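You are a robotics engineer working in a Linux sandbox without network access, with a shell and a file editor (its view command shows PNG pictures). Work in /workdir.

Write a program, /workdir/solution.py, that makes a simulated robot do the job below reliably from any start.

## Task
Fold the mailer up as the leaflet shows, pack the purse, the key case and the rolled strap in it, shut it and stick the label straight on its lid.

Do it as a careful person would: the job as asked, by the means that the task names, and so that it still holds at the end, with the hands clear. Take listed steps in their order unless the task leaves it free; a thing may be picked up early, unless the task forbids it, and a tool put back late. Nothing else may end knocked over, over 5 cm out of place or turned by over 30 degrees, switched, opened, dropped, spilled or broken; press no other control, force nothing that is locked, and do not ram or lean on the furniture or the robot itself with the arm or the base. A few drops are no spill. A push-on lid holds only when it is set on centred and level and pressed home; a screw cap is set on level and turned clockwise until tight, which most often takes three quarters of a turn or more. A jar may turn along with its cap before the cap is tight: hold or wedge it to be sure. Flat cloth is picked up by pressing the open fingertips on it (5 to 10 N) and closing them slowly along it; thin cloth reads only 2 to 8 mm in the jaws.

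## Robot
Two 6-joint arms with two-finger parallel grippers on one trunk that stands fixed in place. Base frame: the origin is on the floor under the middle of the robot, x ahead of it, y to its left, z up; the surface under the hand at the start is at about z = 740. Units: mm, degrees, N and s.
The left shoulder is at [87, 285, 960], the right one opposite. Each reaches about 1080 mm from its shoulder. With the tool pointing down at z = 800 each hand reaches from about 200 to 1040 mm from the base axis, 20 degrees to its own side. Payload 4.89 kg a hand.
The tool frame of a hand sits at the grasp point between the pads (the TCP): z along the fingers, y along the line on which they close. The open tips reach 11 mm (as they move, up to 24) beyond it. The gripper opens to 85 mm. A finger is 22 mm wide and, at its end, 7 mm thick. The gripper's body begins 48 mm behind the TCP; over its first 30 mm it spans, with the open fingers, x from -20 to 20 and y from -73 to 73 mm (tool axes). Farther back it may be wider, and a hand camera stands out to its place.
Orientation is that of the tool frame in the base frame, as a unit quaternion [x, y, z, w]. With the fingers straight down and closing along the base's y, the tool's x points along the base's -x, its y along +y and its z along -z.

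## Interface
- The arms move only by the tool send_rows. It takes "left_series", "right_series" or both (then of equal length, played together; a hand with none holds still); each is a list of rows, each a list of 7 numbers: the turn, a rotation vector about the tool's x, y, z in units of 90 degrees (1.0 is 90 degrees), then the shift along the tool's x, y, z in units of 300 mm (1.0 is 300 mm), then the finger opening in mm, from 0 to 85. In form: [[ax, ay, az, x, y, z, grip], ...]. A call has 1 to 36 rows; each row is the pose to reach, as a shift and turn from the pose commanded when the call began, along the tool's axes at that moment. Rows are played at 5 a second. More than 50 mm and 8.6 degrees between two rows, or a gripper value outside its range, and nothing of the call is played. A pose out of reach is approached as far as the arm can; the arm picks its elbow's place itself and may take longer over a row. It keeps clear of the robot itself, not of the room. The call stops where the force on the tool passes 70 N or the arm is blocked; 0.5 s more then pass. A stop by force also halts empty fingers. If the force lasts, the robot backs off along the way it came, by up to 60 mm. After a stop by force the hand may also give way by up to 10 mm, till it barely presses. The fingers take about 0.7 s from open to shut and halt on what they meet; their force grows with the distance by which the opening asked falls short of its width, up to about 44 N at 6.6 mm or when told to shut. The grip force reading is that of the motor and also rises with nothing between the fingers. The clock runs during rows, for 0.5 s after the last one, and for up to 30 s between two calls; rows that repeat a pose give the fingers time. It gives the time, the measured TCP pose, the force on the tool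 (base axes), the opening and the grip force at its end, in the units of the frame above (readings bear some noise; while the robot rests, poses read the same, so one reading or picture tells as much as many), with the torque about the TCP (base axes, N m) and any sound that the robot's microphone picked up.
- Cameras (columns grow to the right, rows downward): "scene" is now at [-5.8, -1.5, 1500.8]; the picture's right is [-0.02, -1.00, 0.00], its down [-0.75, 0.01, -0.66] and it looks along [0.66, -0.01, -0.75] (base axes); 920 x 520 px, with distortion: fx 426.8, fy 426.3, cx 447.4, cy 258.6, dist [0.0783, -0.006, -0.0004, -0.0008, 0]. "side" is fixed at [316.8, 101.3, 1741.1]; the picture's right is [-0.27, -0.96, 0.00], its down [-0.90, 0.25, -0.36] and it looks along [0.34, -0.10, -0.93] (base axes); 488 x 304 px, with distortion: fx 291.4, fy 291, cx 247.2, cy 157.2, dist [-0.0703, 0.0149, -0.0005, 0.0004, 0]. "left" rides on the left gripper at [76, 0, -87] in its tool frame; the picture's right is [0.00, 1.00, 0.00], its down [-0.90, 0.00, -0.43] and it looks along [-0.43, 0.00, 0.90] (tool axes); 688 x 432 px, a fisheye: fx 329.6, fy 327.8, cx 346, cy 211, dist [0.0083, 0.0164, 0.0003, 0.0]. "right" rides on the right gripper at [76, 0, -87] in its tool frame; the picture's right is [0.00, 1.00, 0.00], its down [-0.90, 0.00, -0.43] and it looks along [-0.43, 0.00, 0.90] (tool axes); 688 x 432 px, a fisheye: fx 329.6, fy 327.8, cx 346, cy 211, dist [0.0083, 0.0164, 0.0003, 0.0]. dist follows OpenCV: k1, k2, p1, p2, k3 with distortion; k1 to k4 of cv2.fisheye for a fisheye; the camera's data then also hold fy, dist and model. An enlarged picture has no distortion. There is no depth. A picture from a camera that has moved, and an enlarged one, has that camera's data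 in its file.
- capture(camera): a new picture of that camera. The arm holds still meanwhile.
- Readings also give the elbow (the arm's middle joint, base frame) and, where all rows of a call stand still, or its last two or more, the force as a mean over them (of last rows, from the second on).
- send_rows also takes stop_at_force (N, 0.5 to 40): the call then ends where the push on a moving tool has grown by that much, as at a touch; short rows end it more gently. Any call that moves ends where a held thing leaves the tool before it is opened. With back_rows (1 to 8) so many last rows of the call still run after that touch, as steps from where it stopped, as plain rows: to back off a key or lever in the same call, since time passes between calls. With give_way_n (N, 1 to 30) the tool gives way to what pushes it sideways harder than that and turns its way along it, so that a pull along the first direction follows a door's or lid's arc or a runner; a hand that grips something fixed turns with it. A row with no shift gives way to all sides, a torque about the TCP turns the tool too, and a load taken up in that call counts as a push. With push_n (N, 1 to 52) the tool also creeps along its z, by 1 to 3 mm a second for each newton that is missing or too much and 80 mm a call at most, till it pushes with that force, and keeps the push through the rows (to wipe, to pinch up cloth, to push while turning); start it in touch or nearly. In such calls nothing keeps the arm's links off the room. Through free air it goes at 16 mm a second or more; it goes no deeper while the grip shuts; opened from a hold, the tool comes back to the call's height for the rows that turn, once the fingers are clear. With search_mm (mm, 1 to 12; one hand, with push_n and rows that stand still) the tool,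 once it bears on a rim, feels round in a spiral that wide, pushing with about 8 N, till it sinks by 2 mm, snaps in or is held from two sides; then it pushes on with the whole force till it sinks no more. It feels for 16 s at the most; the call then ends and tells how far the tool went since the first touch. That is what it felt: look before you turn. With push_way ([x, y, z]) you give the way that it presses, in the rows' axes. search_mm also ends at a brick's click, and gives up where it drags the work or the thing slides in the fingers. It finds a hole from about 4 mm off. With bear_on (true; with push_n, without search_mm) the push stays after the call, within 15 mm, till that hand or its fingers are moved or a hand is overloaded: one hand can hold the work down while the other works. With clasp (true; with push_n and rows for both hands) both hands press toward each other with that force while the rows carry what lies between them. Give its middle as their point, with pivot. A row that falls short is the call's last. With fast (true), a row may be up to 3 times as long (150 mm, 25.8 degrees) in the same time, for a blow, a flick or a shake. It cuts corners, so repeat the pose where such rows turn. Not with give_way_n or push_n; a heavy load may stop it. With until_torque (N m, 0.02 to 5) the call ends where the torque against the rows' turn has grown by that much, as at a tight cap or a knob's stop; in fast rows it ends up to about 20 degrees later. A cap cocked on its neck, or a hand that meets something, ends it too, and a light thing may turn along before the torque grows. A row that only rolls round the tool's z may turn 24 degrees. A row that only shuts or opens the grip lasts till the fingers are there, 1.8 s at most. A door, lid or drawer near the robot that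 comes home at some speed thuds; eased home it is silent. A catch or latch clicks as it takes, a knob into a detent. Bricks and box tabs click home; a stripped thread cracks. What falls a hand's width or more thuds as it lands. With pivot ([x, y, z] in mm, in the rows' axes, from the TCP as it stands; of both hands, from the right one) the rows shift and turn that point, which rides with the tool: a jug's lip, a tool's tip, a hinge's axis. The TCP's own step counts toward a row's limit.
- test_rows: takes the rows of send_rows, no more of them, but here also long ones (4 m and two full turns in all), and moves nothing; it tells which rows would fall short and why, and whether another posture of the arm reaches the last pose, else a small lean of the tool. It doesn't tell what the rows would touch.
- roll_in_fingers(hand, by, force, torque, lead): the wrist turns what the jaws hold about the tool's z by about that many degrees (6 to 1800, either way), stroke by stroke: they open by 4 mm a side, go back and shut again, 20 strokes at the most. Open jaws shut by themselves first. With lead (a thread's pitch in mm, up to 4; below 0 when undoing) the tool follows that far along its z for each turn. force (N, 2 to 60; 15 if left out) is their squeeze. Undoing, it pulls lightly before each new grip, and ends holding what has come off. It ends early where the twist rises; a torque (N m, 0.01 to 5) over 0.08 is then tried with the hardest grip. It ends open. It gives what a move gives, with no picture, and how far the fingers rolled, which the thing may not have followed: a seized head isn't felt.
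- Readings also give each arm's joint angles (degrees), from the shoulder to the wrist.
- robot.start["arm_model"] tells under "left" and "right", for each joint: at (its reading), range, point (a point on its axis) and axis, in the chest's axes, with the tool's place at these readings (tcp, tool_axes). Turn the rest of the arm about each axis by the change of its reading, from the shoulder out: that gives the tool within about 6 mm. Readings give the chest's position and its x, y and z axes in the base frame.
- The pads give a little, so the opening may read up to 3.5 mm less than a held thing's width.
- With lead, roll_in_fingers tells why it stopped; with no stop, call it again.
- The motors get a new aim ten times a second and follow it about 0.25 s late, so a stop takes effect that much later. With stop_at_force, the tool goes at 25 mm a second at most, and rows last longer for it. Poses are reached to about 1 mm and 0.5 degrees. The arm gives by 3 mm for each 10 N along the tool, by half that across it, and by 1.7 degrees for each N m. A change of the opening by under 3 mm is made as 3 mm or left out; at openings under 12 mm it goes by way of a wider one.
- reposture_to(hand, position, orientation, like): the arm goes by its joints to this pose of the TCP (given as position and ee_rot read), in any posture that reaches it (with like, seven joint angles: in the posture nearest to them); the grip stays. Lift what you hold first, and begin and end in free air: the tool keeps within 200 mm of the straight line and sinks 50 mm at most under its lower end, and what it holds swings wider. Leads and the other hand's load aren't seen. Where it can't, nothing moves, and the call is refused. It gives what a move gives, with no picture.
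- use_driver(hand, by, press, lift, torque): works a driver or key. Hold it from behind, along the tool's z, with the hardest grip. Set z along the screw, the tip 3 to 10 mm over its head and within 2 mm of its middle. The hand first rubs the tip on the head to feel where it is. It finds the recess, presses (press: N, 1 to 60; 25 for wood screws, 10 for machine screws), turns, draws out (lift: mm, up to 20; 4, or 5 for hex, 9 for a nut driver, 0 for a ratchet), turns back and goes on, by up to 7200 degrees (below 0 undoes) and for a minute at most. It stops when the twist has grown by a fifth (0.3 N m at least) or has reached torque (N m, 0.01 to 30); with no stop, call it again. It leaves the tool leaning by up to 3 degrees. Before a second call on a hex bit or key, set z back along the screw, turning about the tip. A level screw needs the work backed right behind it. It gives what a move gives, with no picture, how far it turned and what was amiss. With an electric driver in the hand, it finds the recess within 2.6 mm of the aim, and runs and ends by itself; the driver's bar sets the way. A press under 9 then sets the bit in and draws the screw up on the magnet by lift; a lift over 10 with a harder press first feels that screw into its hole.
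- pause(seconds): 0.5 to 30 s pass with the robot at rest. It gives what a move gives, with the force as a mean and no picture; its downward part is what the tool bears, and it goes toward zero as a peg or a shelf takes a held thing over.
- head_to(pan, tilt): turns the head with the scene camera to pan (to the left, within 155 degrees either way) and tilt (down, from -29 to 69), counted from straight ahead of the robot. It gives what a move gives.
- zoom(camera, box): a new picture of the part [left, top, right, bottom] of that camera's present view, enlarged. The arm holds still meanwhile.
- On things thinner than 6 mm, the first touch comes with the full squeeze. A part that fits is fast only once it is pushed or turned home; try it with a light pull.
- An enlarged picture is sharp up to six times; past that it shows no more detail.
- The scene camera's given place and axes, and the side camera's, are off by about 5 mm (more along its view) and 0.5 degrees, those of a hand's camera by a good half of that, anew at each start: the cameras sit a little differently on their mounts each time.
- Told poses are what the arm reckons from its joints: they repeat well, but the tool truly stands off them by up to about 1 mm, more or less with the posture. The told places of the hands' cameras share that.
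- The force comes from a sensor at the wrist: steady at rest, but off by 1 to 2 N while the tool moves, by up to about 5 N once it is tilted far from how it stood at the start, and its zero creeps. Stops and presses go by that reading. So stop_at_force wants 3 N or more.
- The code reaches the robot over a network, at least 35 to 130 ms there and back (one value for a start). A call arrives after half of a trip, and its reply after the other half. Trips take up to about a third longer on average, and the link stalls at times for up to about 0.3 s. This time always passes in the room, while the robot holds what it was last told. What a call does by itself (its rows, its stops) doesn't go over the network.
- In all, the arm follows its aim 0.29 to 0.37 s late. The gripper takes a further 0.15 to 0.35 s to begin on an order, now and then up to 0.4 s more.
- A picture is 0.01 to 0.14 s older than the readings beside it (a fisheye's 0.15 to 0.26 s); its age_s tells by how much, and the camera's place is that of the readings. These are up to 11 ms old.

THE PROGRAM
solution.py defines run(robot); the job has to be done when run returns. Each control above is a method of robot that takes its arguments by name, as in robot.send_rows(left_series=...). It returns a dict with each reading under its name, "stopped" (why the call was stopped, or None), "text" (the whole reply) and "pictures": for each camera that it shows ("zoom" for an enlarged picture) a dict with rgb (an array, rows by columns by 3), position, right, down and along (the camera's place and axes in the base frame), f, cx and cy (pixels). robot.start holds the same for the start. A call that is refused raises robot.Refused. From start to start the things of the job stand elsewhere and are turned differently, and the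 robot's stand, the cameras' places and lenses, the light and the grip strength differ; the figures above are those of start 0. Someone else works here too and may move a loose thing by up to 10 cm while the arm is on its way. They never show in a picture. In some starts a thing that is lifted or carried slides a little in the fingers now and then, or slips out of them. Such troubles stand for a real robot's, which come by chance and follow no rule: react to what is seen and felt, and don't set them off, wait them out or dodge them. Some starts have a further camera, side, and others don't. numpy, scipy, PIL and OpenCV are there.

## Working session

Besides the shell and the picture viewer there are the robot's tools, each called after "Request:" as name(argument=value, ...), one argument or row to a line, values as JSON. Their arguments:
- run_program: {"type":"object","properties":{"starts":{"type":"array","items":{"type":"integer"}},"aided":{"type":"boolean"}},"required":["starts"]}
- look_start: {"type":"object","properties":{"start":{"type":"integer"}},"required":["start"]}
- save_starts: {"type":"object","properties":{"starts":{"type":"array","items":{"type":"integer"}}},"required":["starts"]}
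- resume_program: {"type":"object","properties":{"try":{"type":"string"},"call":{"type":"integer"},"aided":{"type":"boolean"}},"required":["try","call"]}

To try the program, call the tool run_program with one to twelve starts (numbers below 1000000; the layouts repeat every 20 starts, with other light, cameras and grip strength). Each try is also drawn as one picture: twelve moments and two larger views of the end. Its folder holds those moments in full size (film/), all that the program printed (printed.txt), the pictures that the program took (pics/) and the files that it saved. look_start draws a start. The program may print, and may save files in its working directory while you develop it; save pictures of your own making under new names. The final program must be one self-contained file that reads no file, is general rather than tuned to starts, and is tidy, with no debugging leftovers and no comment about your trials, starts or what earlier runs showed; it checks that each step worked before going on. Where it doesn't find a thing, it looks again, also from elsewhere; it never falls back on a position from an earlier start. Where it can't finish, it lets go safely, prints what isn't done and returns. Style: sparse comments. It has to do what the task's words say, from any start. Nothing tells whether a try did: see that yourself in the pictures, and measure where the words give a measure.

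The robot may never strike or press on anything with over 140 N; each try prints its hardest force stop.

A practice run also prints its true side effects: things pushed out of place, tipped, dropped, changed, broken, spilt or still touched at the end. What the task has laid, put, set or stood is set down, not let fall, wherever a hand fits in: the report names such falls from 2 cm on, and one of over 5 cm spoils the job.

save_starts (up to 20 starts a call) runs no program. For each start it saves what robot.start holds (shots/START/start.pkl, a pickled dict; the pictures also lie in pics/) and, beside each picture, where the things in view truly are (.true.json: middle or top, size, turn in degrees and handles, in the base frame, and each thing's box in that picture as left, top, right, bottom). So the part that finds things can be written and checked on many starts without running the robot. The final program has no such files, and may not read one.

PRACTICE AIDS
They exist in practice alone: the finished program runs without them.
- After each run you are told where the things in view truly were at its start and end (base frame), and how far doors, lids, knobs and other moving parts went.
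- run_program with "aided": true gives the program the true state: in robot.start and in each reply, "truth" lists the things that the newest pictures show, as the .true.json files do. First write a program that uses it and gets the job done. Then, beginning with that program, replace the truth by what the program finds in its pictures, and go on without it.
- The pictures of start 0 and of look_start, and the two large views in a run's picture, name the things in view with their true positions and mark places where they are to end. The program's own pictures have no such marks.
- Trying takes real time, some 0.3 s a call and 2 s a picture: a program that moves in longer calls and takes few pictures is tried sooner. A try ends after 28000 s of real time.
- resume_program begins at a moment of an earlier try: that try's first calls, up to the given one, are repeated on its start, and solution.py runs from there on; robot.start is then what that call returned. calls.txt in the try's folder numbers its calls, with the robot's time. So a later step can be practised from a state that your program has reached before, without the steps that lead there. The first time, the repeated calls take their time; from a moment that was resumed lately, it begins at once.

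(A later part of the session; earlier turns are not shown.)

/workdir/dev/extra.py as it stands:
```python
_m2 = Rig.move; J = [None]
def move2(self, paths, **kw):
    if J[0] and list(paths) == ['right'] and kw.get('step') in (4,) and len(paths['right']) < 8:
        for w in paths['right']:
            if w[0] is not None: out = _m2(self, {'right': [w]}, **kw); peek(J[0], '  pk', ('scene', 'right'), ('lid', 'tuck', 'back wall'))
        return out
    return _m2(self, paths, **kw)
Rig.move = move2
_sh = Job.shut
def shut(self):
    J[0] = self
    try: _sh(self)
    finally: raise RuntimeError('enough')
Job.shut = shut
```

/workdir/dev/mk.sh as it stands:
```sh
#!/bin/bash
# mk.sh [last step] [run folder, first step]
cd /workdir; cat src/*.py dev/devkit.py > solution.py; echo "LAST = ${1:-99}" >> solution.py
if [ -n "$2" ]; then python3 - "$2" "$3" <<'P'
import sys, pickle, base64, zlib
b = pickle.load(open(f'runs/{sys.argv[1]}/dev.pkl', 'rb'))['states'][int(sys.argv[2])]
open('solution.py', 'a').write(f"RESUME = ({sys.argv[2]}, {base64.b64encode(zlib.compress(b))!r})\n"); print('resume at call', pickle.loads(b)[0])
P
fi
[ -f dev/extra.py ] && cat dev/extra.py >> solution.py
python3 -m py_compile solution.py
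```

```bash
cd /workdir && cat src/d_view.py src/e_eyes.py
```

```text
# ---------------------------------------------------------------- pictures

# log(red / green) and log(blue / green) of the colours on the table
HUES = {"grey": (0, 0), "green": (-0.38, -0.24), "teal": (-0.5, 0.08), "wood": (0.12, -0.27), "tan": (0.31, -0.55),
        "orange": (0.62, -0.62), "red": (0.9, -0.2), "blue": (-0.27, 0.36)}


class View:
    """A picture with its camera."""

    def __init__(self, picture, tint=(0.0, 0.0)):
        self.rgb, self.tint = picture["rgb"], np.float32(tint)
        self.position = np.array(picture["position"], float)
        self.axes = np.array([picture[k] for k in ("right", "down", "along")], float)
        self.focal = np.array([picture["f"], picture.get("fy") or picture["f"]], float)
        self.centre = np.array([picture["cx"], picture["cy"]], float)
        self.dist, self.fisheye = picture.get("dist"), picture.get("model") == "fisheye"
        self.maps = {}

    def corrected(self, fix):
        """The view with its camera shifted (mm) and turned (degrees) in its own axes."""
        view = copy.copy(self)
        view.position = self.position + fix[:3] @ self.axes
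        view.axes = cv2.Rodrigues(np.radians(fix[3:]))[0] @ self.axes
        return view

    def project(self, points):
        d = (np.asarray(points, float) - self.position) @ self.axes.T
        k = self.dist
        if self.fisheye:
            r = np.hypot(d[..., 0], d[..., 1]) + 1e-9
            t = np.arctan2(r, d[..., 2])
            q = d[..., :2] * (t * (1 + k[0] * t ** 2 + k[1] * t ** 4 + k[2] * t ** 6 + k[3] * t ** 8) / r)[..., None]
        else:
            q = d[..., :2] / np.maximum(d[..., 2:], 1.0)
            if k is not None:
                a, b = q[..., 0], q[..., 1]
                r2 = np.minimum(a * a + b * b, 4)
                s = 1 + k[0] * r2 + k[1] * r2 ** 2 + k[4] * r2 ** 3
                q = np.stack([a * s + 2 * k[2] * a * b + k[3] * (r2 + 2 * a * a),
                              b * s + k[2] * (r2 + 2 * b * b) + 2 * k[3] * a * b], -1)
        return q * self.focal + self.centre

    def sample(self, points, image):
        return pick(image, self.project(points))

    def chroma(self):
        level = np.log(cv2.GaussianBlur(self.rgb.astype(np.float32), (0, 0), 0.7) + 15)
        return level[..., ::2] - level[..., 1:2] - self.tint

    def likeness(self, colour):
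        """0 to 1 for each pixel."""
        if colour not in self.maps:
            if colour == "white":
                level = self.rgb.min(2).astype(np.float32)
                like = (level / np.percentile(level, 99.7) - 0.55) / 0.3
            else:
                own = np.float32(HUES[colour])
                off = self.chroma() - own
                like = np.min([1 + off @ (own - h) / np.sum((own - h) ** 2)
                               for h in np.float32([h for k, h in HUES.items() if k != colour])], 0)
            self.maps[colour] = np.clip(like, 0, 1).astype(np.float32)
        return self.maps[colour]


def pick(image, pixels):
    """Values of an image at an array of pixel places; zero outside it."""
    q = np.clip(pixels, -9, 9999).astype(np.float32)
    out = cv2.remap(image, q if q.ndim == 3 else q.reshape(1, -1, 2), None, cv2.INTER_LINEAR)
    return out.reshape(q.shape[:-1] + out.shape[2:])


def grid(xs, ys, z):
    X, Y = np.meshgrid(xs, ys, indexing="ij")
    return np.stack([X, Y, np.full(X.shape, float(z))], -1)


def paint(shape, outlines):
    mask = np.zeros(shape[:2], np.uint8)
    for outline in outlines:
        cv2.fillPoly(mask, [np.int32(np.clip(outline, -9999, 9999) * 8)], 1, shift=3)
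    return mask


# ---------------------------------------------------------------- shapes, and finding them

def beaded(outline, pitch=3.0):
    """Points along a closed outline."""
    outline = np.array(outline, float)
    return np.vstack([np.linspace(a, b, int(np.linalg.norm(b - a) / pitch) + 1, endpoint=False)
                      for a, b in zip(outline, np.roll(outline, -1, 0))])


def oblong(long, wide, radius=0.1):
    arc = np.radians(np.linspace(0, 90, 7 if radius > 1 else 1))
    return beaded([(s * (long / 2 - radius) + radius * np.cos(a + n * np.pi / 2),
                    t * (wide / 2 - radius) + radius * np.sin(a + n * np.pi / 2))
                   for n, (s, t) in enumerate([(1, 1), (-1, 1), (-1, -1), (1, -1)]) for a in arc], 2.0)


RIMS = {name: beaded(panel[3]) for name, panel in NET.items()}


def placed(place, points):
    return np.asarray(points, float) @ turn(UP, place[2]).T + [place[0], place[1], TABLE]


def prism(outline, *heights):
    """A shape gives its faces in the base frame for a place (x, y, yaw) and an eye."""
    faces = [np.c_[outline, np.full(len(outline), h)] for h in heights]
    return lambda place, eye: [placed(place, face) for face in faces]


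def mailer(folds, free=(), panels=tuple(NET)):
    """The green faces of the mailer; the angles of the free folds follow x, y and yaw in the place."""
    def faces(place, eye):
        now = {**folds, **dict(zip(free, place[3:]))}
        Q, origin = turn(UP, place[2]), placed(place, [0, 0, 0])
        out = []
        for name in panels:
            P, t = panel_pose(name, now)
            P, t = Q @ P, Q @ t + origin
            out.append(RIMS[name] @ P[:, :2].T + t + P[:, 2] * np.sign((eye - t) @ P[:, 2]) * CARD / 2)
        return out
    return faces


def search(view, colour, shape, around, span, yaws, step, height=0.0, alone=True):
    """The place within `span` at which a shape's silhouette best covers a colour, and its score (up to 1)."""
    def cast(faces):
        z = TABLE + height - view.position[2]
        return [(view.position + (f - view.position) * z / (f[:, 2:] - view.position[2]))[:, :2] - around[:2]
                for f in faces]

    outlines = [cast(shape([*around[:2], yaw, *around[3:]], view.position)) for yaw in yaws]
    half = int(max(np.abs(f).max() for faces in outlines for f in faces) / step) + 5
    xs, ys = (np.arange(-n, n + 1) * step for n in (np.broadcast_to(span, 2) / step).astype(int) + half)
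    top = view.sample(grid(around[0] + xs, around[1] + ys, TABLE + height), view.likeness(colour))
    best = (None, -1)
    for yaw, faces in zip(yaws, outlines):
        body = paint((2 * half + 1,) * 2, [f[:, ::-1] / step + half for f in faces])
        band = cv2.dilate(body, np.ones((7, 7), np.uint8)) - body
        scores = cv2.matchTemplate(top, np.float32(body / body.sum() - alone * band / band.sum()), cv2.TM_CCORR)
        _, score, _, (j, i) = cv2.minMaxLoc(scores)
        if score > best[1]:
            best = (np.array([around[0] + xs[i + half], around[1] + ys[j + half], yaw, *around[3:]]), score)
    return best


def find_edges(view, colour, faces, reach):
    """Pairs silhouette points with the colour's edges within `reach` mm. Gives the misfit (mm) as a function of
    the view and the faces, and the number of points looked at."""
    outlines = [view.project(f) for f in faces]
    mask = paint(view.rgb.shape, outlines)
    normals = []
    for q in outlines:
        along = np.roll(q, -1, 0) - np.roll(q, 1, 0)
        across = along[:, ::-1] * [1, -1] / (np.linalg.norm(along, axis=1, keepdims=True) + 1e-9)
        normals.append(across * np.sign(np.sum(across * (q - q.mean(0)))))
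    q, normals = np.vstack(outlines), np.vstack(normals)
    scale = view.focal[0] / np.linalg.norm(faces[0].mean(0) - view.position)
    wide, far = max(2, int(1.2 * scale)), int(reach * scale) + 1
    free = ~pick(mask, q[:, None] + normals[:, None] * np.arange(2, 2 * wide + 3)[:, None]).any(1)
    shown = ((q > 2 * wide) & (q < np.array(mask.shape[::-1]) - 2 * wide)).all(1)
    chosen = np.flatnonzero(free & shown)
    if not len(chosen):
        return (lambda view, faces: np.zeros(0)), 1
    steps = np.arange(-far - wide, far + wide + 1)
    sums = np.cumsum(pick(view.likeness(colour), q[chosen, None] + normals[chosen, None] * steps[:, None]), 1)
    drop = (2 * sums[:, wide:-wide] - sums[:, :-2 * wide] - sums[:, 2 * wide:]) / wide
    offsets = steps[wide:-wide] + 0.5
    peak = np.argmax(drop * (1 - 0.3 * np.abs(offsets) / far), 1)
    weight = np.maximum(drop - 0.6 * drop[np.arange(len(peak)), peak, None], 0)
    weight *= np.abs(np.arange(len(offsets)) - peak[:, None]) <= wide
    good = (drop[np.arange(len(peak)), peak] > 0.35) & (peak > 0) & (peak < len(offsets) - 1)
    kept = chosen[good]
    targets = q[kept] + normals[kept] * (weight[good] @ offsets / weight[good].sum(1))[:, None]
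    return (lambda view, faces: np.sum((view.project(np.vstack(faces)[kept]) - targets) * normals[kept], 1) / scale,
            len(chosen))


def solve(errors, x, pull, soft):
    """Robust least squares; `pull` draws each unknown toward zero."""
    for _ in range(2):
        now = errors(x)
        slopes = np.array([errors(x + d) - now for d in np.eye(len(x)) * 0.01]).T / 0.01
        step = np.zeros(len(x))
        for ease in (8, 4, 2, 1, 1, 1):
            weighted = slopes.T / (1 + ((now + slopes @ step) / (soft * ease)) ** 2)
            step = -np.linalg.solve(weighted @ slopes + np.diag(pull ** 2), weighted @ now + pull ** 2 * x)
        x = x + step
    return x


def refine(view, colour, shapes, place, reaches=(8, 3, 2)):
    """Fits the silhouettes of shapes to a colour's edges. Gives their place and the share of them that fits."""
    def errors(at):
        return np.concatenate([misfit(view, shape(at, view.position)) for shape, misfit in zip(shapes, misfits)])

    place = np.array(place, float)
    for reach in reaches:
        misfits, counts = zip(*(find_edges(view, colour, shape(place, view.position), reach) for shape in shapes))
        place += solve(lambda d: errors(place + d), 0 * place, 0 * place + 0.1, reach / 3)
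    return place, np.sum(np.abs(errors(place)) < 1.2) / sum(counts)


def fold_angle(view, place, folds, name):
    """The angle at which a panel's brown cut edge shows, or None."""
    scale = view.focal[0] / np.linalg.norm(placed(place, UP) - view.position)
    redness = cv2.GaussianBlur(view.chroma()[..., 0], (0, 0), 0.6 * scale)
    lines = cv2.morphologyEx(redness, cv2.MORPH_TOPHAT, np.ones((2 * int(3 * scale) + 1,) * 2, np.uint8))
    lines = cv2.GaussianBlur(np.minimum(lines, 0.4), (0, 0), scale)
    rim = RIMS[name]
    along = np.roll(rim, -1, 0) - rim
    rim = rim[(np.abs(along[:, 0]) > np.abs(along[:, 1])) & (np.abs(rim[:, 1]) > abs(rim[:, 1].mean()))]
    angles = np.arange(-40, 130, 2)
    poses = [panel_pose(name, {**folds, name: angle}) for angle in angles]
    scores = [view.sample(placed(place, rim @ P[:, :2].T + t), lines).mean() for P, t in poses]
    return angles[np.argmax(scores)] if max(scores) > 0.07 else None


def lid_angle(view, place, folds):
    """The angle at which the lid best fills the green of a view from the side."""
    def misfit(angle):
        faces = mailer({**folds, "lid": angle, "tuck": np.interp(angle, [62, 70], [48, 92])})(place, view.position)
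        return np.abs(paint(view.rgb.shape, map(view.project, faces)) - view.likeness("green")).mean()
    return min(range(-9, 91, 3), key=misfit)


class Eyes:
    """Takes pictures, with each camera's mounting error and colour cast taken out."""

    def __init__(self, rig):
        self.rig = rig
        self.fix = {c: np.zeros(6) for c in ("scene", *HANDS)}
        self.tint = {c: np.zeros(2) for c in self.fix}
        self.whole = {c: View(rig.robot.start["pictures"][c]) for c in self.fix}
        self.mount = {}
        for hand in HANDS:
            p, R = rig.measured(hand)
            self.mount[hand] = R.T @ (self.whole[hand].position - p), self.whole[hand].axes @ R

    def taken(self, camera, reply, key):
        self.rig.note(reply)
        return View(reply["pictures"][key], self.tint[camera]).corrected(self.fix[camera])

    def capture(self, camera):
        reply = self.rig.robot.capture(camera=camera)
        self.whole[camera] = View(reply["pictures"][camera])
        return self.taken(camera, reply, camera)

    def zoom(self, camera, points, margin=20):
        """An enlarged picture of some points in the base frame."""
        whole = self.whole[camera]
        if camera in HANDS:
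            p, R = self.rig.measured(camera)
            whole.position, whole.axes = p + R @ self.mount[camera][0], self.mount[camera][1] @ R.T
        around = np.vstack([np.asarray(points) + d for d in np.r_[np.eye(3), -np.eye(3)] * margin])
        q, size = whole.corrected(self.fix[camera]).project(around), np.array(whole.rgb.shape[1::-1])
        low = np.clip(q.min(0), 0, size - 40)
        box = [int(x) for x in (*low, *np.clip(q.max(0), low + 40, size))]
        return self.taken(camera, self.rig.robot.zoom(camera=camera, box=box), "zoom")

    def balance(self, camera, view, bare):
        """Takes the colour at most of some points on the table as grey."""
        hues = view.sample(bare.reshape(-1, 3), view.chroma())
        hues = hues[hues.any(1)]
        gaps = np.abs(hues - np.median(hues, 0)).max(1)
        self.tint[camera] = view.tint + np.median(hues[gaps <= np.median(gaps)], 0)
        view.tint, view.maps = np.float32(self.tint[camera]), {}

    def calibrate(self, looks, place):
        """Fits the mounting errors to views of the flat blank. False where the views disagree."""
        blank, eye, n = mailer({}), looks[0][1].position, len(looks)
        own = [list(self.fix).index(camera) for camera, _ in looks]
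        # Unknowns: a small error for each look, one for each mount, the blank's place and each look's edge blur.
        doubt = np.array([[0.6] * 3 + [0.08] * 3] * n + [[5, 5, 8] + [0.5] * 3] + [[2.5] * 3 + [0.3] * 3] * 2)

        def unpack(x):
            fixes = x[:doubt.size].reshape(-1, 6) * doubt
            views = [view.corrected(fixes[i] + fixes[n + own[i]]) for i, (_, view) in enumerate(looks)]
            return views, blank(place + x[doubt.size:-n], eye), fixes[n:]

        def errors(x):
            views, faces, _ = unpack(x)
            return np.concatenate([misfit(view, faces) + blur for view, misfit, blur in zip(views, misfits, x[-n:])])

        x = np.zeros(doubt.size + 3 + n)
        misfits = []
        for _, view in looks:
            rough = search(view, "green", blank, place, 36, [place[2]], 3, CARD)[0]
            rough = refine(view, "green", [blank], rough, (8, 6))[0]
            misfits.append(find_edges(view, "green", blank(rough, eye), 7)[0])
        for soft in (2, 0.8):
            x = solve(errors, x, np.r_[np.ones(doubt.size), np.full(3 + n, 0.01)], soft)
            views, faces, fixes = unpack(x)
            misfits, counts = zip(*(find_edges(view, "green", faces, 3) for view in views))
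        shares = [np.sum(np.abs(misfit(view, faces) + blur) < 1) / count
                  for view, misfit, count, blur in zip(views, misfits, counts, x[-n:])]
        if min(shares) < 0.45 or np.abs(x[:doubt.size]).max() > 4.5:
            return False
        for camera, fix in zip(self.fix, fixes):
            self.fix[camera] = self.fix[camera] + fix
        return True


def table_edge(view, xs, ys):
    """The near edge of the table top as (x where y is 0, slope)."""
    level = np.log(cv2.cvtColor(view.rgb, cv2.COLOR_RGB2GRAY) + np.float32(5))
    best = (-np.inf, None)
    for slope in np.arange(-0.07, 0.07, 0.003):
        points = grid(xs, ys - ys.mean(), TABLE)
        points[..., 0] += slope * points[..., 1]
        across = view.sample(points + [0, ys.mean(), 0], level)
        rise = np.median(across[4:] - across[:-4], axis=1)
        if rise.max() > best[0]:
            best = (rise.max(), (xs[rise.argmax() + 2] - slope * ys.mean(), slope))
    return best[1]
```

```bash
cd /workdir && cat src/f_ways.py; cat dev/devkit.py; cat dev/sum.py
```

```text
# ---------------------------------------------------------------- the ways of the fingertips

WALLS = {"front": 90, "back": 90}
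ERECT = {**WALLS, **{f"{side} {part}": 90 for side in SIDE.values()
                     for part in ("front ear", "back ear", "outer", "top", "inner")}}
LID_TOP = 56.3


def sweep(name, hinge, angles, at, R, folds=None, **contact):
    """Follows a panel round a crease; `at` and `R` may depend on the angle."""
    def get(value, angle):
        return value(angle) if callable(value) else value
    return [(touching(name, {**(folds or {}), hinge: a}, get(at, a), get(R, a), **contact), get(R, a)) for a in angles]


def about_back(angle, point):
    crease = np.array([0, 54, CARD / 2])
    return crease + turn([-1, 0, 0], angle) @ (point - crease)


def under(start, rise):
    """From beyond the table's edge to just under the card that overhangs it."""
    p, R = start
    return [(p + [0, -36, rise], R, 0), (p + [0, -32, 0], R), (p + [0, 0, -5], R)]


def floor_way(angle):
    R = stance(0, -10 + angle / 6, -36 + angle / 5)
    return about_back(angle, touching("front", {}, (55, -97), turn([1, 0, 0], angle) @ R)), R


def front_way():
    return sweep("front", "front", np.r_[0:146:8, 151], (50, -97),
                 lambda a: stance(0, np.interp(a, [0, 90], [-10, 8]), np.interp(a, [0, 90, 110, 160], [-36, -40, -40, -25])))


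def back_way():
    """Under the raised lid's right side, over the top and down to the back wall itself."""
    rise = sweep("tuck", "back", np.r_[28:131:6], lambda a: (np.interp(a, [40, 90], [64, 50]), 232), stance(0, 40),
                 also=("lid", "right wing"))
    for f in np.arange(1, 9) / 8:
        rise += sweep("back", "back", [128], (50 - 50 * f, 232 - 134 * f), stance(0, 40 - 25 * f, 22 * f),
                      also=("lid", "tuck", "right wing"))
    return rise + sweep("back", "back", np.r_[134:155:5], (0, 98), stance(0, 15, 22))


def low_on_ear(name, folds, R, height, out):
    u, v = np.sign(NET[name][3][0])
    up = height
    for _ in range(3):
        tip = touching(name, folds, (u * out, v * (54 + up)), R)
        up += height - tip[2]
    return tip, R


def front_ear_way(s):
    name = SIDE[s] + " front ear"
    way = [low_on_ear(name, {**WALLS, name: a}, stance(0, 6 * s), 14, 125) for a in np.r_[-32:171:12.5, 175]]
    p, R = way[0]
    return [(p + [s * 50, -10, 80], R, 0), (p + [s * 20, -10, 0], R), *way, *way[-3:7:-2],
            (way[8][0] + [s * 10, 0, 65], R)]


def back_ear_way(s, back):
    """Pushing low keeps the back wall upright; the wrist leans out to pass the wing."""
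    name, knots = SIDE[s] + " back ear", [-10, 15, 35, 60, 90, 140]
    way = [low_on_ear(name, {"back": back, name: a},
                      stance(0, s * np.interp(a, knots, [41, 41, 38, 24, 8, 6]),
                             np.interp(a, knots, [8, -3, -15, -23, -18, -13])),
                      np.interp(a, [60, 140], [12, 7.5]), np.interp(a, [30, 70], [128, 126]))
           for a in np.r_[-7:171:12.5, 178]]
    p, R = way[0]
    return [([s * 175, 30, 100], R), *[(p + d, R) for d in ([s * 32, 24, 60], [s * 15, 24, 12], [0, 24, 0])],
            *way, *way[-3:4:-2], (way[5][0] + [s * 20, -20, 60], way[5][1])]


def raise_way(s):
    way = sweep(SIDE[s] + " inner", SIDE[s] + " outer", np.r_[0:91:7.5, 94],
                lambda a: (s * np.interp(a, [0, 60], [175, 189]), np.interp(a, [0, 60], [-37, -39])),
                lambda a: stance(0, s * np.interp(a, [0, 60], [-12, 0]), np.interp(a, [0, 60], [-36, -40])))
    return [*under(way[0], 70), *way, *way[-3:4:-2], (way[4][0] + [s * 20, -40, 10], way[4][1])]


def roll_way(s):
    """The outer finger stands the side up and tips its inner wall over the ears."""
    side, way = SIDE[s], []
    for outer, over in [(a, 0) for a in range(30, 91, 10)] + [(90, a) for a in range(10, 101, 10)]:
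        folds = {side + " outer": outer, side + " top": 0.55 * over, side + " inner": 0.45 * over}
        a, grip = np.radians(outer), np.interp(outer, [40, 80], [15, 55])
        at = s * (207 - 13 * np.sin(a) + 10 * np.cos(a)), np.interp(outer, [60, 90], [-10, -5])
        way.append((touching(side + " inner", folds, at, stance(), grip, finger=s), stance(), grip))
    return [(way[0][0] + [s * 5, -60, 10], stance(), 15), (way[0][0] + [s * 5, 0, 0], stance()), *way]


def astride(s, gap, lean, depth, grip=None, out=94.8):
    """Jaws round a side wall, the outer pad on its top edge at `depth` from the tip."""
    R = stance(0, s * lean)
    return np.array([s * out, -3, 56]) + R[:, 2] * depth + s * R[:, 1] * gap / 2, R, grip or gap


def on_tuck(angle, back=0):
    """Jaws on the tuck flap. The lid yields backward as the flap comes down, which keeps the wrist off the table."""
    lid = np.interp(angle, [45, 92], [0, -11])
    R = turn([1, 0, 0], lid + angle) @ stance(90, 40)
    return on_panel("tuck", {**ERECT, "lid": lid, "tuck": angle}, 35, 229) - R[:, 2] * back, R


def wing_way(s):
    knots = [-10, 45, 90, 135, 175]
    return sweep(SIDE[s] + " wing", SIDE[s] + " wing", np.r_[-10:167:12, 172], (s * 117, 156),
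                 lambda a: stance(0, s * np.interp(a, knots, [12, 25, 33, 29, 22]),
                                  np.interp(a, knots, [18, 10, -4, -25, -36])), ERECT)


def shut_way():
    """One finger bears on the lid, the other curls the tuck in behind the front wall."""
    way, knots = [], [-3, 0, 15, 30, 45, 50, 55, 62, 70]
    for lid in np.r_[-3, 0:71:5]:
        tuck = np.interp(lid, knots, [42, 50, 68, 86, 106, 114, 117, 117, 111])
        R = stance(90, 0, np.interp(lid, knots, [14, 14, 14, 10, 0, -4, -9, -15, -22]))
        gap = np.interp(lid, [0, 45], [-1, -4.2])
        way.append((touching("tuck", {**ERECT, "lid": lid, "tuck": tuck}, (0, 242.6), R, 40, 1, gap), R, 40))
    return way


def on_lid(angle, lean, along, grip):
    R = stance(90, 0, lean)
    return touching("lid", {**ERECT, "lid": angle}, (0, 109 + along), R, grip, -1), R, grip


def level(tilt, skew=0):
    """Fingers along +v and `tilt` below level, one above the other."""
    return turn([1, 0, 0], -tilt) @ turn(UP, skew) @ stance(90, 0, -90)


def swept(way):
    """Points that a shut hand passes through on a way."""
    body = [[x, y, -d] for x, y, d in ((0, 62, 100), (0, -62, 100), (-57, 20, 104), (-57, -20, 104), (0, 38, 125),
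                                       (0, -38, 125), (100, 13, 104), (100, -13, 104))]
    hand = np.vstack([finger_points(0, 1)[2::12], finger_points(0, -1)[2::12], finger_points(0, 1)[8::36],
                      finger_points(0, -1)[8::36], body])
    return np.vstack([hand @ R.T + tip for tip, R, *_ in way])


def card_points(folds):
    return np.vstack(mailer(folds)([0, 0, 0], UP * 9999))[::3] - UP * TABLE


import time, pickle, base64, sys, zlib, traceback
np.set_printoptions(precision=1, suppress=True, linewidth=200)
LOG = open('log.txt', 'w')
def log(*a): print(*a, file=LOG, flush=True)
class Counted:
    def __init__(s, robot, n=0): s.r, s.n, s.start, s.Refused, s.truth, s.peak = robot, n, robot.start, robot.Refused, {}, 0
    def __getattr__(s, k):
        def call(**kw):
            s.n += 1
            out = getattr(s.r, k)(**kw)
            if 'truth' in out and k in ('zoom', 'capture'): s.truth = {t['name']: t for t in out['truth']}; TRUTHS.append((s.n, k, kw.get('camera'), s.truth))
            for l in out['text'].split('\n'):
                if l.startswith('heard') or 'short' in l or (k == 'send_rows' and out.get('stopped') and 'stopped' in l.lower() and not l.startswith('stops so')): log(f'    #{s.n} >', l[:230 if 'short' in l else 90])
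            return out
        return call
TRUTHS, LOOKS = [], []
SHARE = [0]
_refine = refine
def refine(*a, **k):
    out = _refine(*a, **k); SHARE[0] = max(SHARE[0], out[1]); return out
_fold_angle = fold_angle
def fold_angle(*a):
    out = _fold_angle(*a); log('  angle', a[-1], out); return out
_lid_angle = lid_angle
def lid_angle(*a):
    out = _lid_angle(*a); log('  angle lid', out); return out
def peek(job, tag, cams=('scene',), keys=('lid', 'tuck', 'back wall', 'front wall')):
    rig = job.rig; T = {}
    for c in cams:
        job.eyes.zoom(c, placed(rig.place, [[0, 0, 60]]), 110); T.update(job.robot.truth)
    job.robot.truth = T
    log(tag, 'box', true_local(job, 'mailer'), *[f"{h[0].upper()}{rig.tip(h, True)}F{rig.force(h)}w{rig.width(h):.1f}" for h in HANDS], hinges({k: v for k, v in T.items() if any(x in k for x in keys)}))
def true_local(job, name):
    t = job.robot.truth.get(name)
    if not t: return None
    sh, yaw = job.rig.local(np.array([*t['centre'][:2], t['yaw']])); return np.r_[sh[:2], t['centre'][2] - TABLE, yaw, t.get('tilt', 0)]
_sight = Job.sight
def sight(self, item, place, rest, *a):
    out = _sight(self, item, place, rest, *a); name = [k for k, v in ITEMS.items() if v is item][0]; sh, yaw = self.rig.local(out[0])
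    log(f'  sight#{self.robot.n} {name} rest{rest:.0f}', np.r_[sh[:2], yaw], f'sh{out[1]:.2f} true', true_local(self, name), 'from', self.rig.local(place)[0][:2]); return out
Job.sight = sight
_sl = Job.sight_label
def sight_label(self, *a):
    out = _sl(self, *a); log(f'  label#{self.robot.n} {a[0]}', out[0][:2], f'{out[1]:.1f} sh{out[2]:.2f} true', true_local(self, 'label')); return out
Job.sight_label = sight_label
_print = print
def print(*a, **k):
    if 'file' not in k: log(*a)
    _print(*a, **k)
def ab(n): return ''.join(w[0] for w in n.split()[1:]) if n != 'mailer lid' else 'lid'
def hinges(T): return ' '.join(f"{ab(n)}={t['now']:.0f}" for n, t in sorted(T.items()) if 'now' in t and abs(t['now']) > 1.6)
_look = Job.look
def look(self):
    free = [n for n in ("front", "back", "left outer", "right outer", "tuck") if n in self.folds and n not in self.locked]
    SHARE[0] = 0
    try: return _look(self)
    finally:
        T = self.robot.truth; m = T.get('mailer'); r = self.rig
        err = np.r_[-r.local(np.array([*m['centre'][:2], m['yaw']]))[0][:2], wrap(r.place[2] - m['yaw'])] if m else ''
        LOOKS.append(dict(n=self.robot.n, step=STEP[0], folds=dict(self.folds), place=r.place, free=free, truth=T, fix=dict(self.eyes.fix), tint=dict(self.eyes.tint), npic=len(TRUTHS)))
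        log(f"  look#{self.robot.n} {sys._getframe(1).f_code.co_name} {r.place} err{err} sh{SHARE[0]:.2f}", *[f'{k[0]}~{self.folds[k]:.0f}' for k in free], f"t{m['tilt']}" if m and m['tilt'] else '', '|', hinges(T))
Job.look = look
_move = Rig.move
def move(self, paths, **kw):
    try: return _move(self, paths, **kw)
    finally:
        f = sys._getframe(1)
        while f.f_code.co_name in ('go', 'shift', 'bear', 'press', 'lift', 'in_table_frame', 'bring'): f = f.f_back
        print(f"#{self.robot.n} t{self.reply['clock']:.0f} {f.f_code.co_name}:{f.f_lineno}", *[f"{h[0].upper()}{self.tip(h, True).round()}F{self.force(h)}w{self.width(h):.1f}" for h in paths], file=MOVES, flush=True)
Rig.move = move
MOVES = open('moves.txt', 'w')
STEP = [0]; STATES = {}
def freeze(job):
    d = {k: v for k, v in job.__dict__.items() if k not in ('robot', 'rig', 'eyes')}
    r = {k: v for k, v in job.rig.__dict__.items() if k != 'robot'}; r['reply'] = {k: v for k, v in r['reply'].items() if k not in ('pictures', 'truth', 'arm_model')}
    e = {k: v for k, v in job.eyes.__dict__.items() if k not in ('rig', 'whole')}
    w = {c: ({k: x for k, x in v.__dict__.items() if k not in ('rgb', 'maps')}, v.rgb.shape) for c, v in job.eyes.whole.items()}
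    return pickle.dumps((job.robot.n, d, r, e, w))
def thaw(robot, blob):
    n, d, r, e, w = pickle.loads(blob)
    job, rig, eyes = Job.__new__(Job), Rig.__new__(Rig), Eyes.__new__(Eyes)
    robot = Counted(robot, n); job.skew = None; job.__dict__.update(d, robot=robot, rig=rig, eyes=eyes); rig.__dict__.update(r, robot=robot); eyes.__dict__.update(e, rig=rig, whole={})
    for c, (x, shape) in w.items():
        v = eyes.whole[c] = View.__new__(View); v.__dict__.update(x, rgb=np.zeros(shape, np.uint8), maps={})
    return job
RESUME, LAST = None, 99
def run(robot):
    first, job = (RESUME[0], thaw(robot, zlib.decompress(base64.b64decode(RESUME[1])))) if RESUME else (0, Job(Counted(robot)))
    try:
        for i, (name, step, *args) in enumerate(job.steps()):
            if i < first: continue
            STEP[0] = i; STATES[i] = freeze(job)
            if i > LAST: break
            log(f"== {i} {name} call {job.robot.n} t{job.rig.reply['clock']:.0f}")
            if not job.attempt(name, step, *args): log('GAVE UP'); break
        else: log('DONE', job.rig.reply['clock'])
    except Exception as e:
        log('TROUBLE', job.robot.n, repr(e), traceback.format_exc().split('\n')[-5:-2] if not isinstance(e, Trouble) else '')
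        job.eyes.zoom('scene', placed(job.rig.place, [[0, 20, 50]]), 200); log(hinges(job.robot.truth))
    finally:
        pickle.dump(dict(states=STATES, looks=LOOKS, truths=TRUTHS), open('dev.pkl', 'wb'))
import sys,glob,re
for d in sorted(glob.glob(f'/workdir/runs/{sys.argv[1]}_*')):
    T=open(d+'/log.txt').read(); L=T.split('\n'); E=[[abs(float(x)) for x in m.split()] for m in re.findall(r'err\[([^\]]*)\]','\n'.join(L[3:]))]
    print('##',d.split('/')[-1],'err',[max(c) for c in zip(*E)],'share',min(re.findall(r'look.* sh([\d.]+)',T) or ['-']),'|',' '.join(re.findall(r"angle .* (\w+)",T)))
    step=''
    for i,l in enumerate(L):
        if l.startswith('=='): step=l
        if re.search('TROUBLE|GAVE|DONE|thud|Trying|Taking|limit|blocked'+('|'+sys.argv[2] if len(sys.argv)>2 else ''),l): print(' ',step[3:5],re.sub(r' +',' ',l)[:200])
```

```bash
cd /workdir && mv dev/extra.py dev/extra_shut.py && dev/mk.sh && cp -r src dev/src_080
```

```text
(no output)
```

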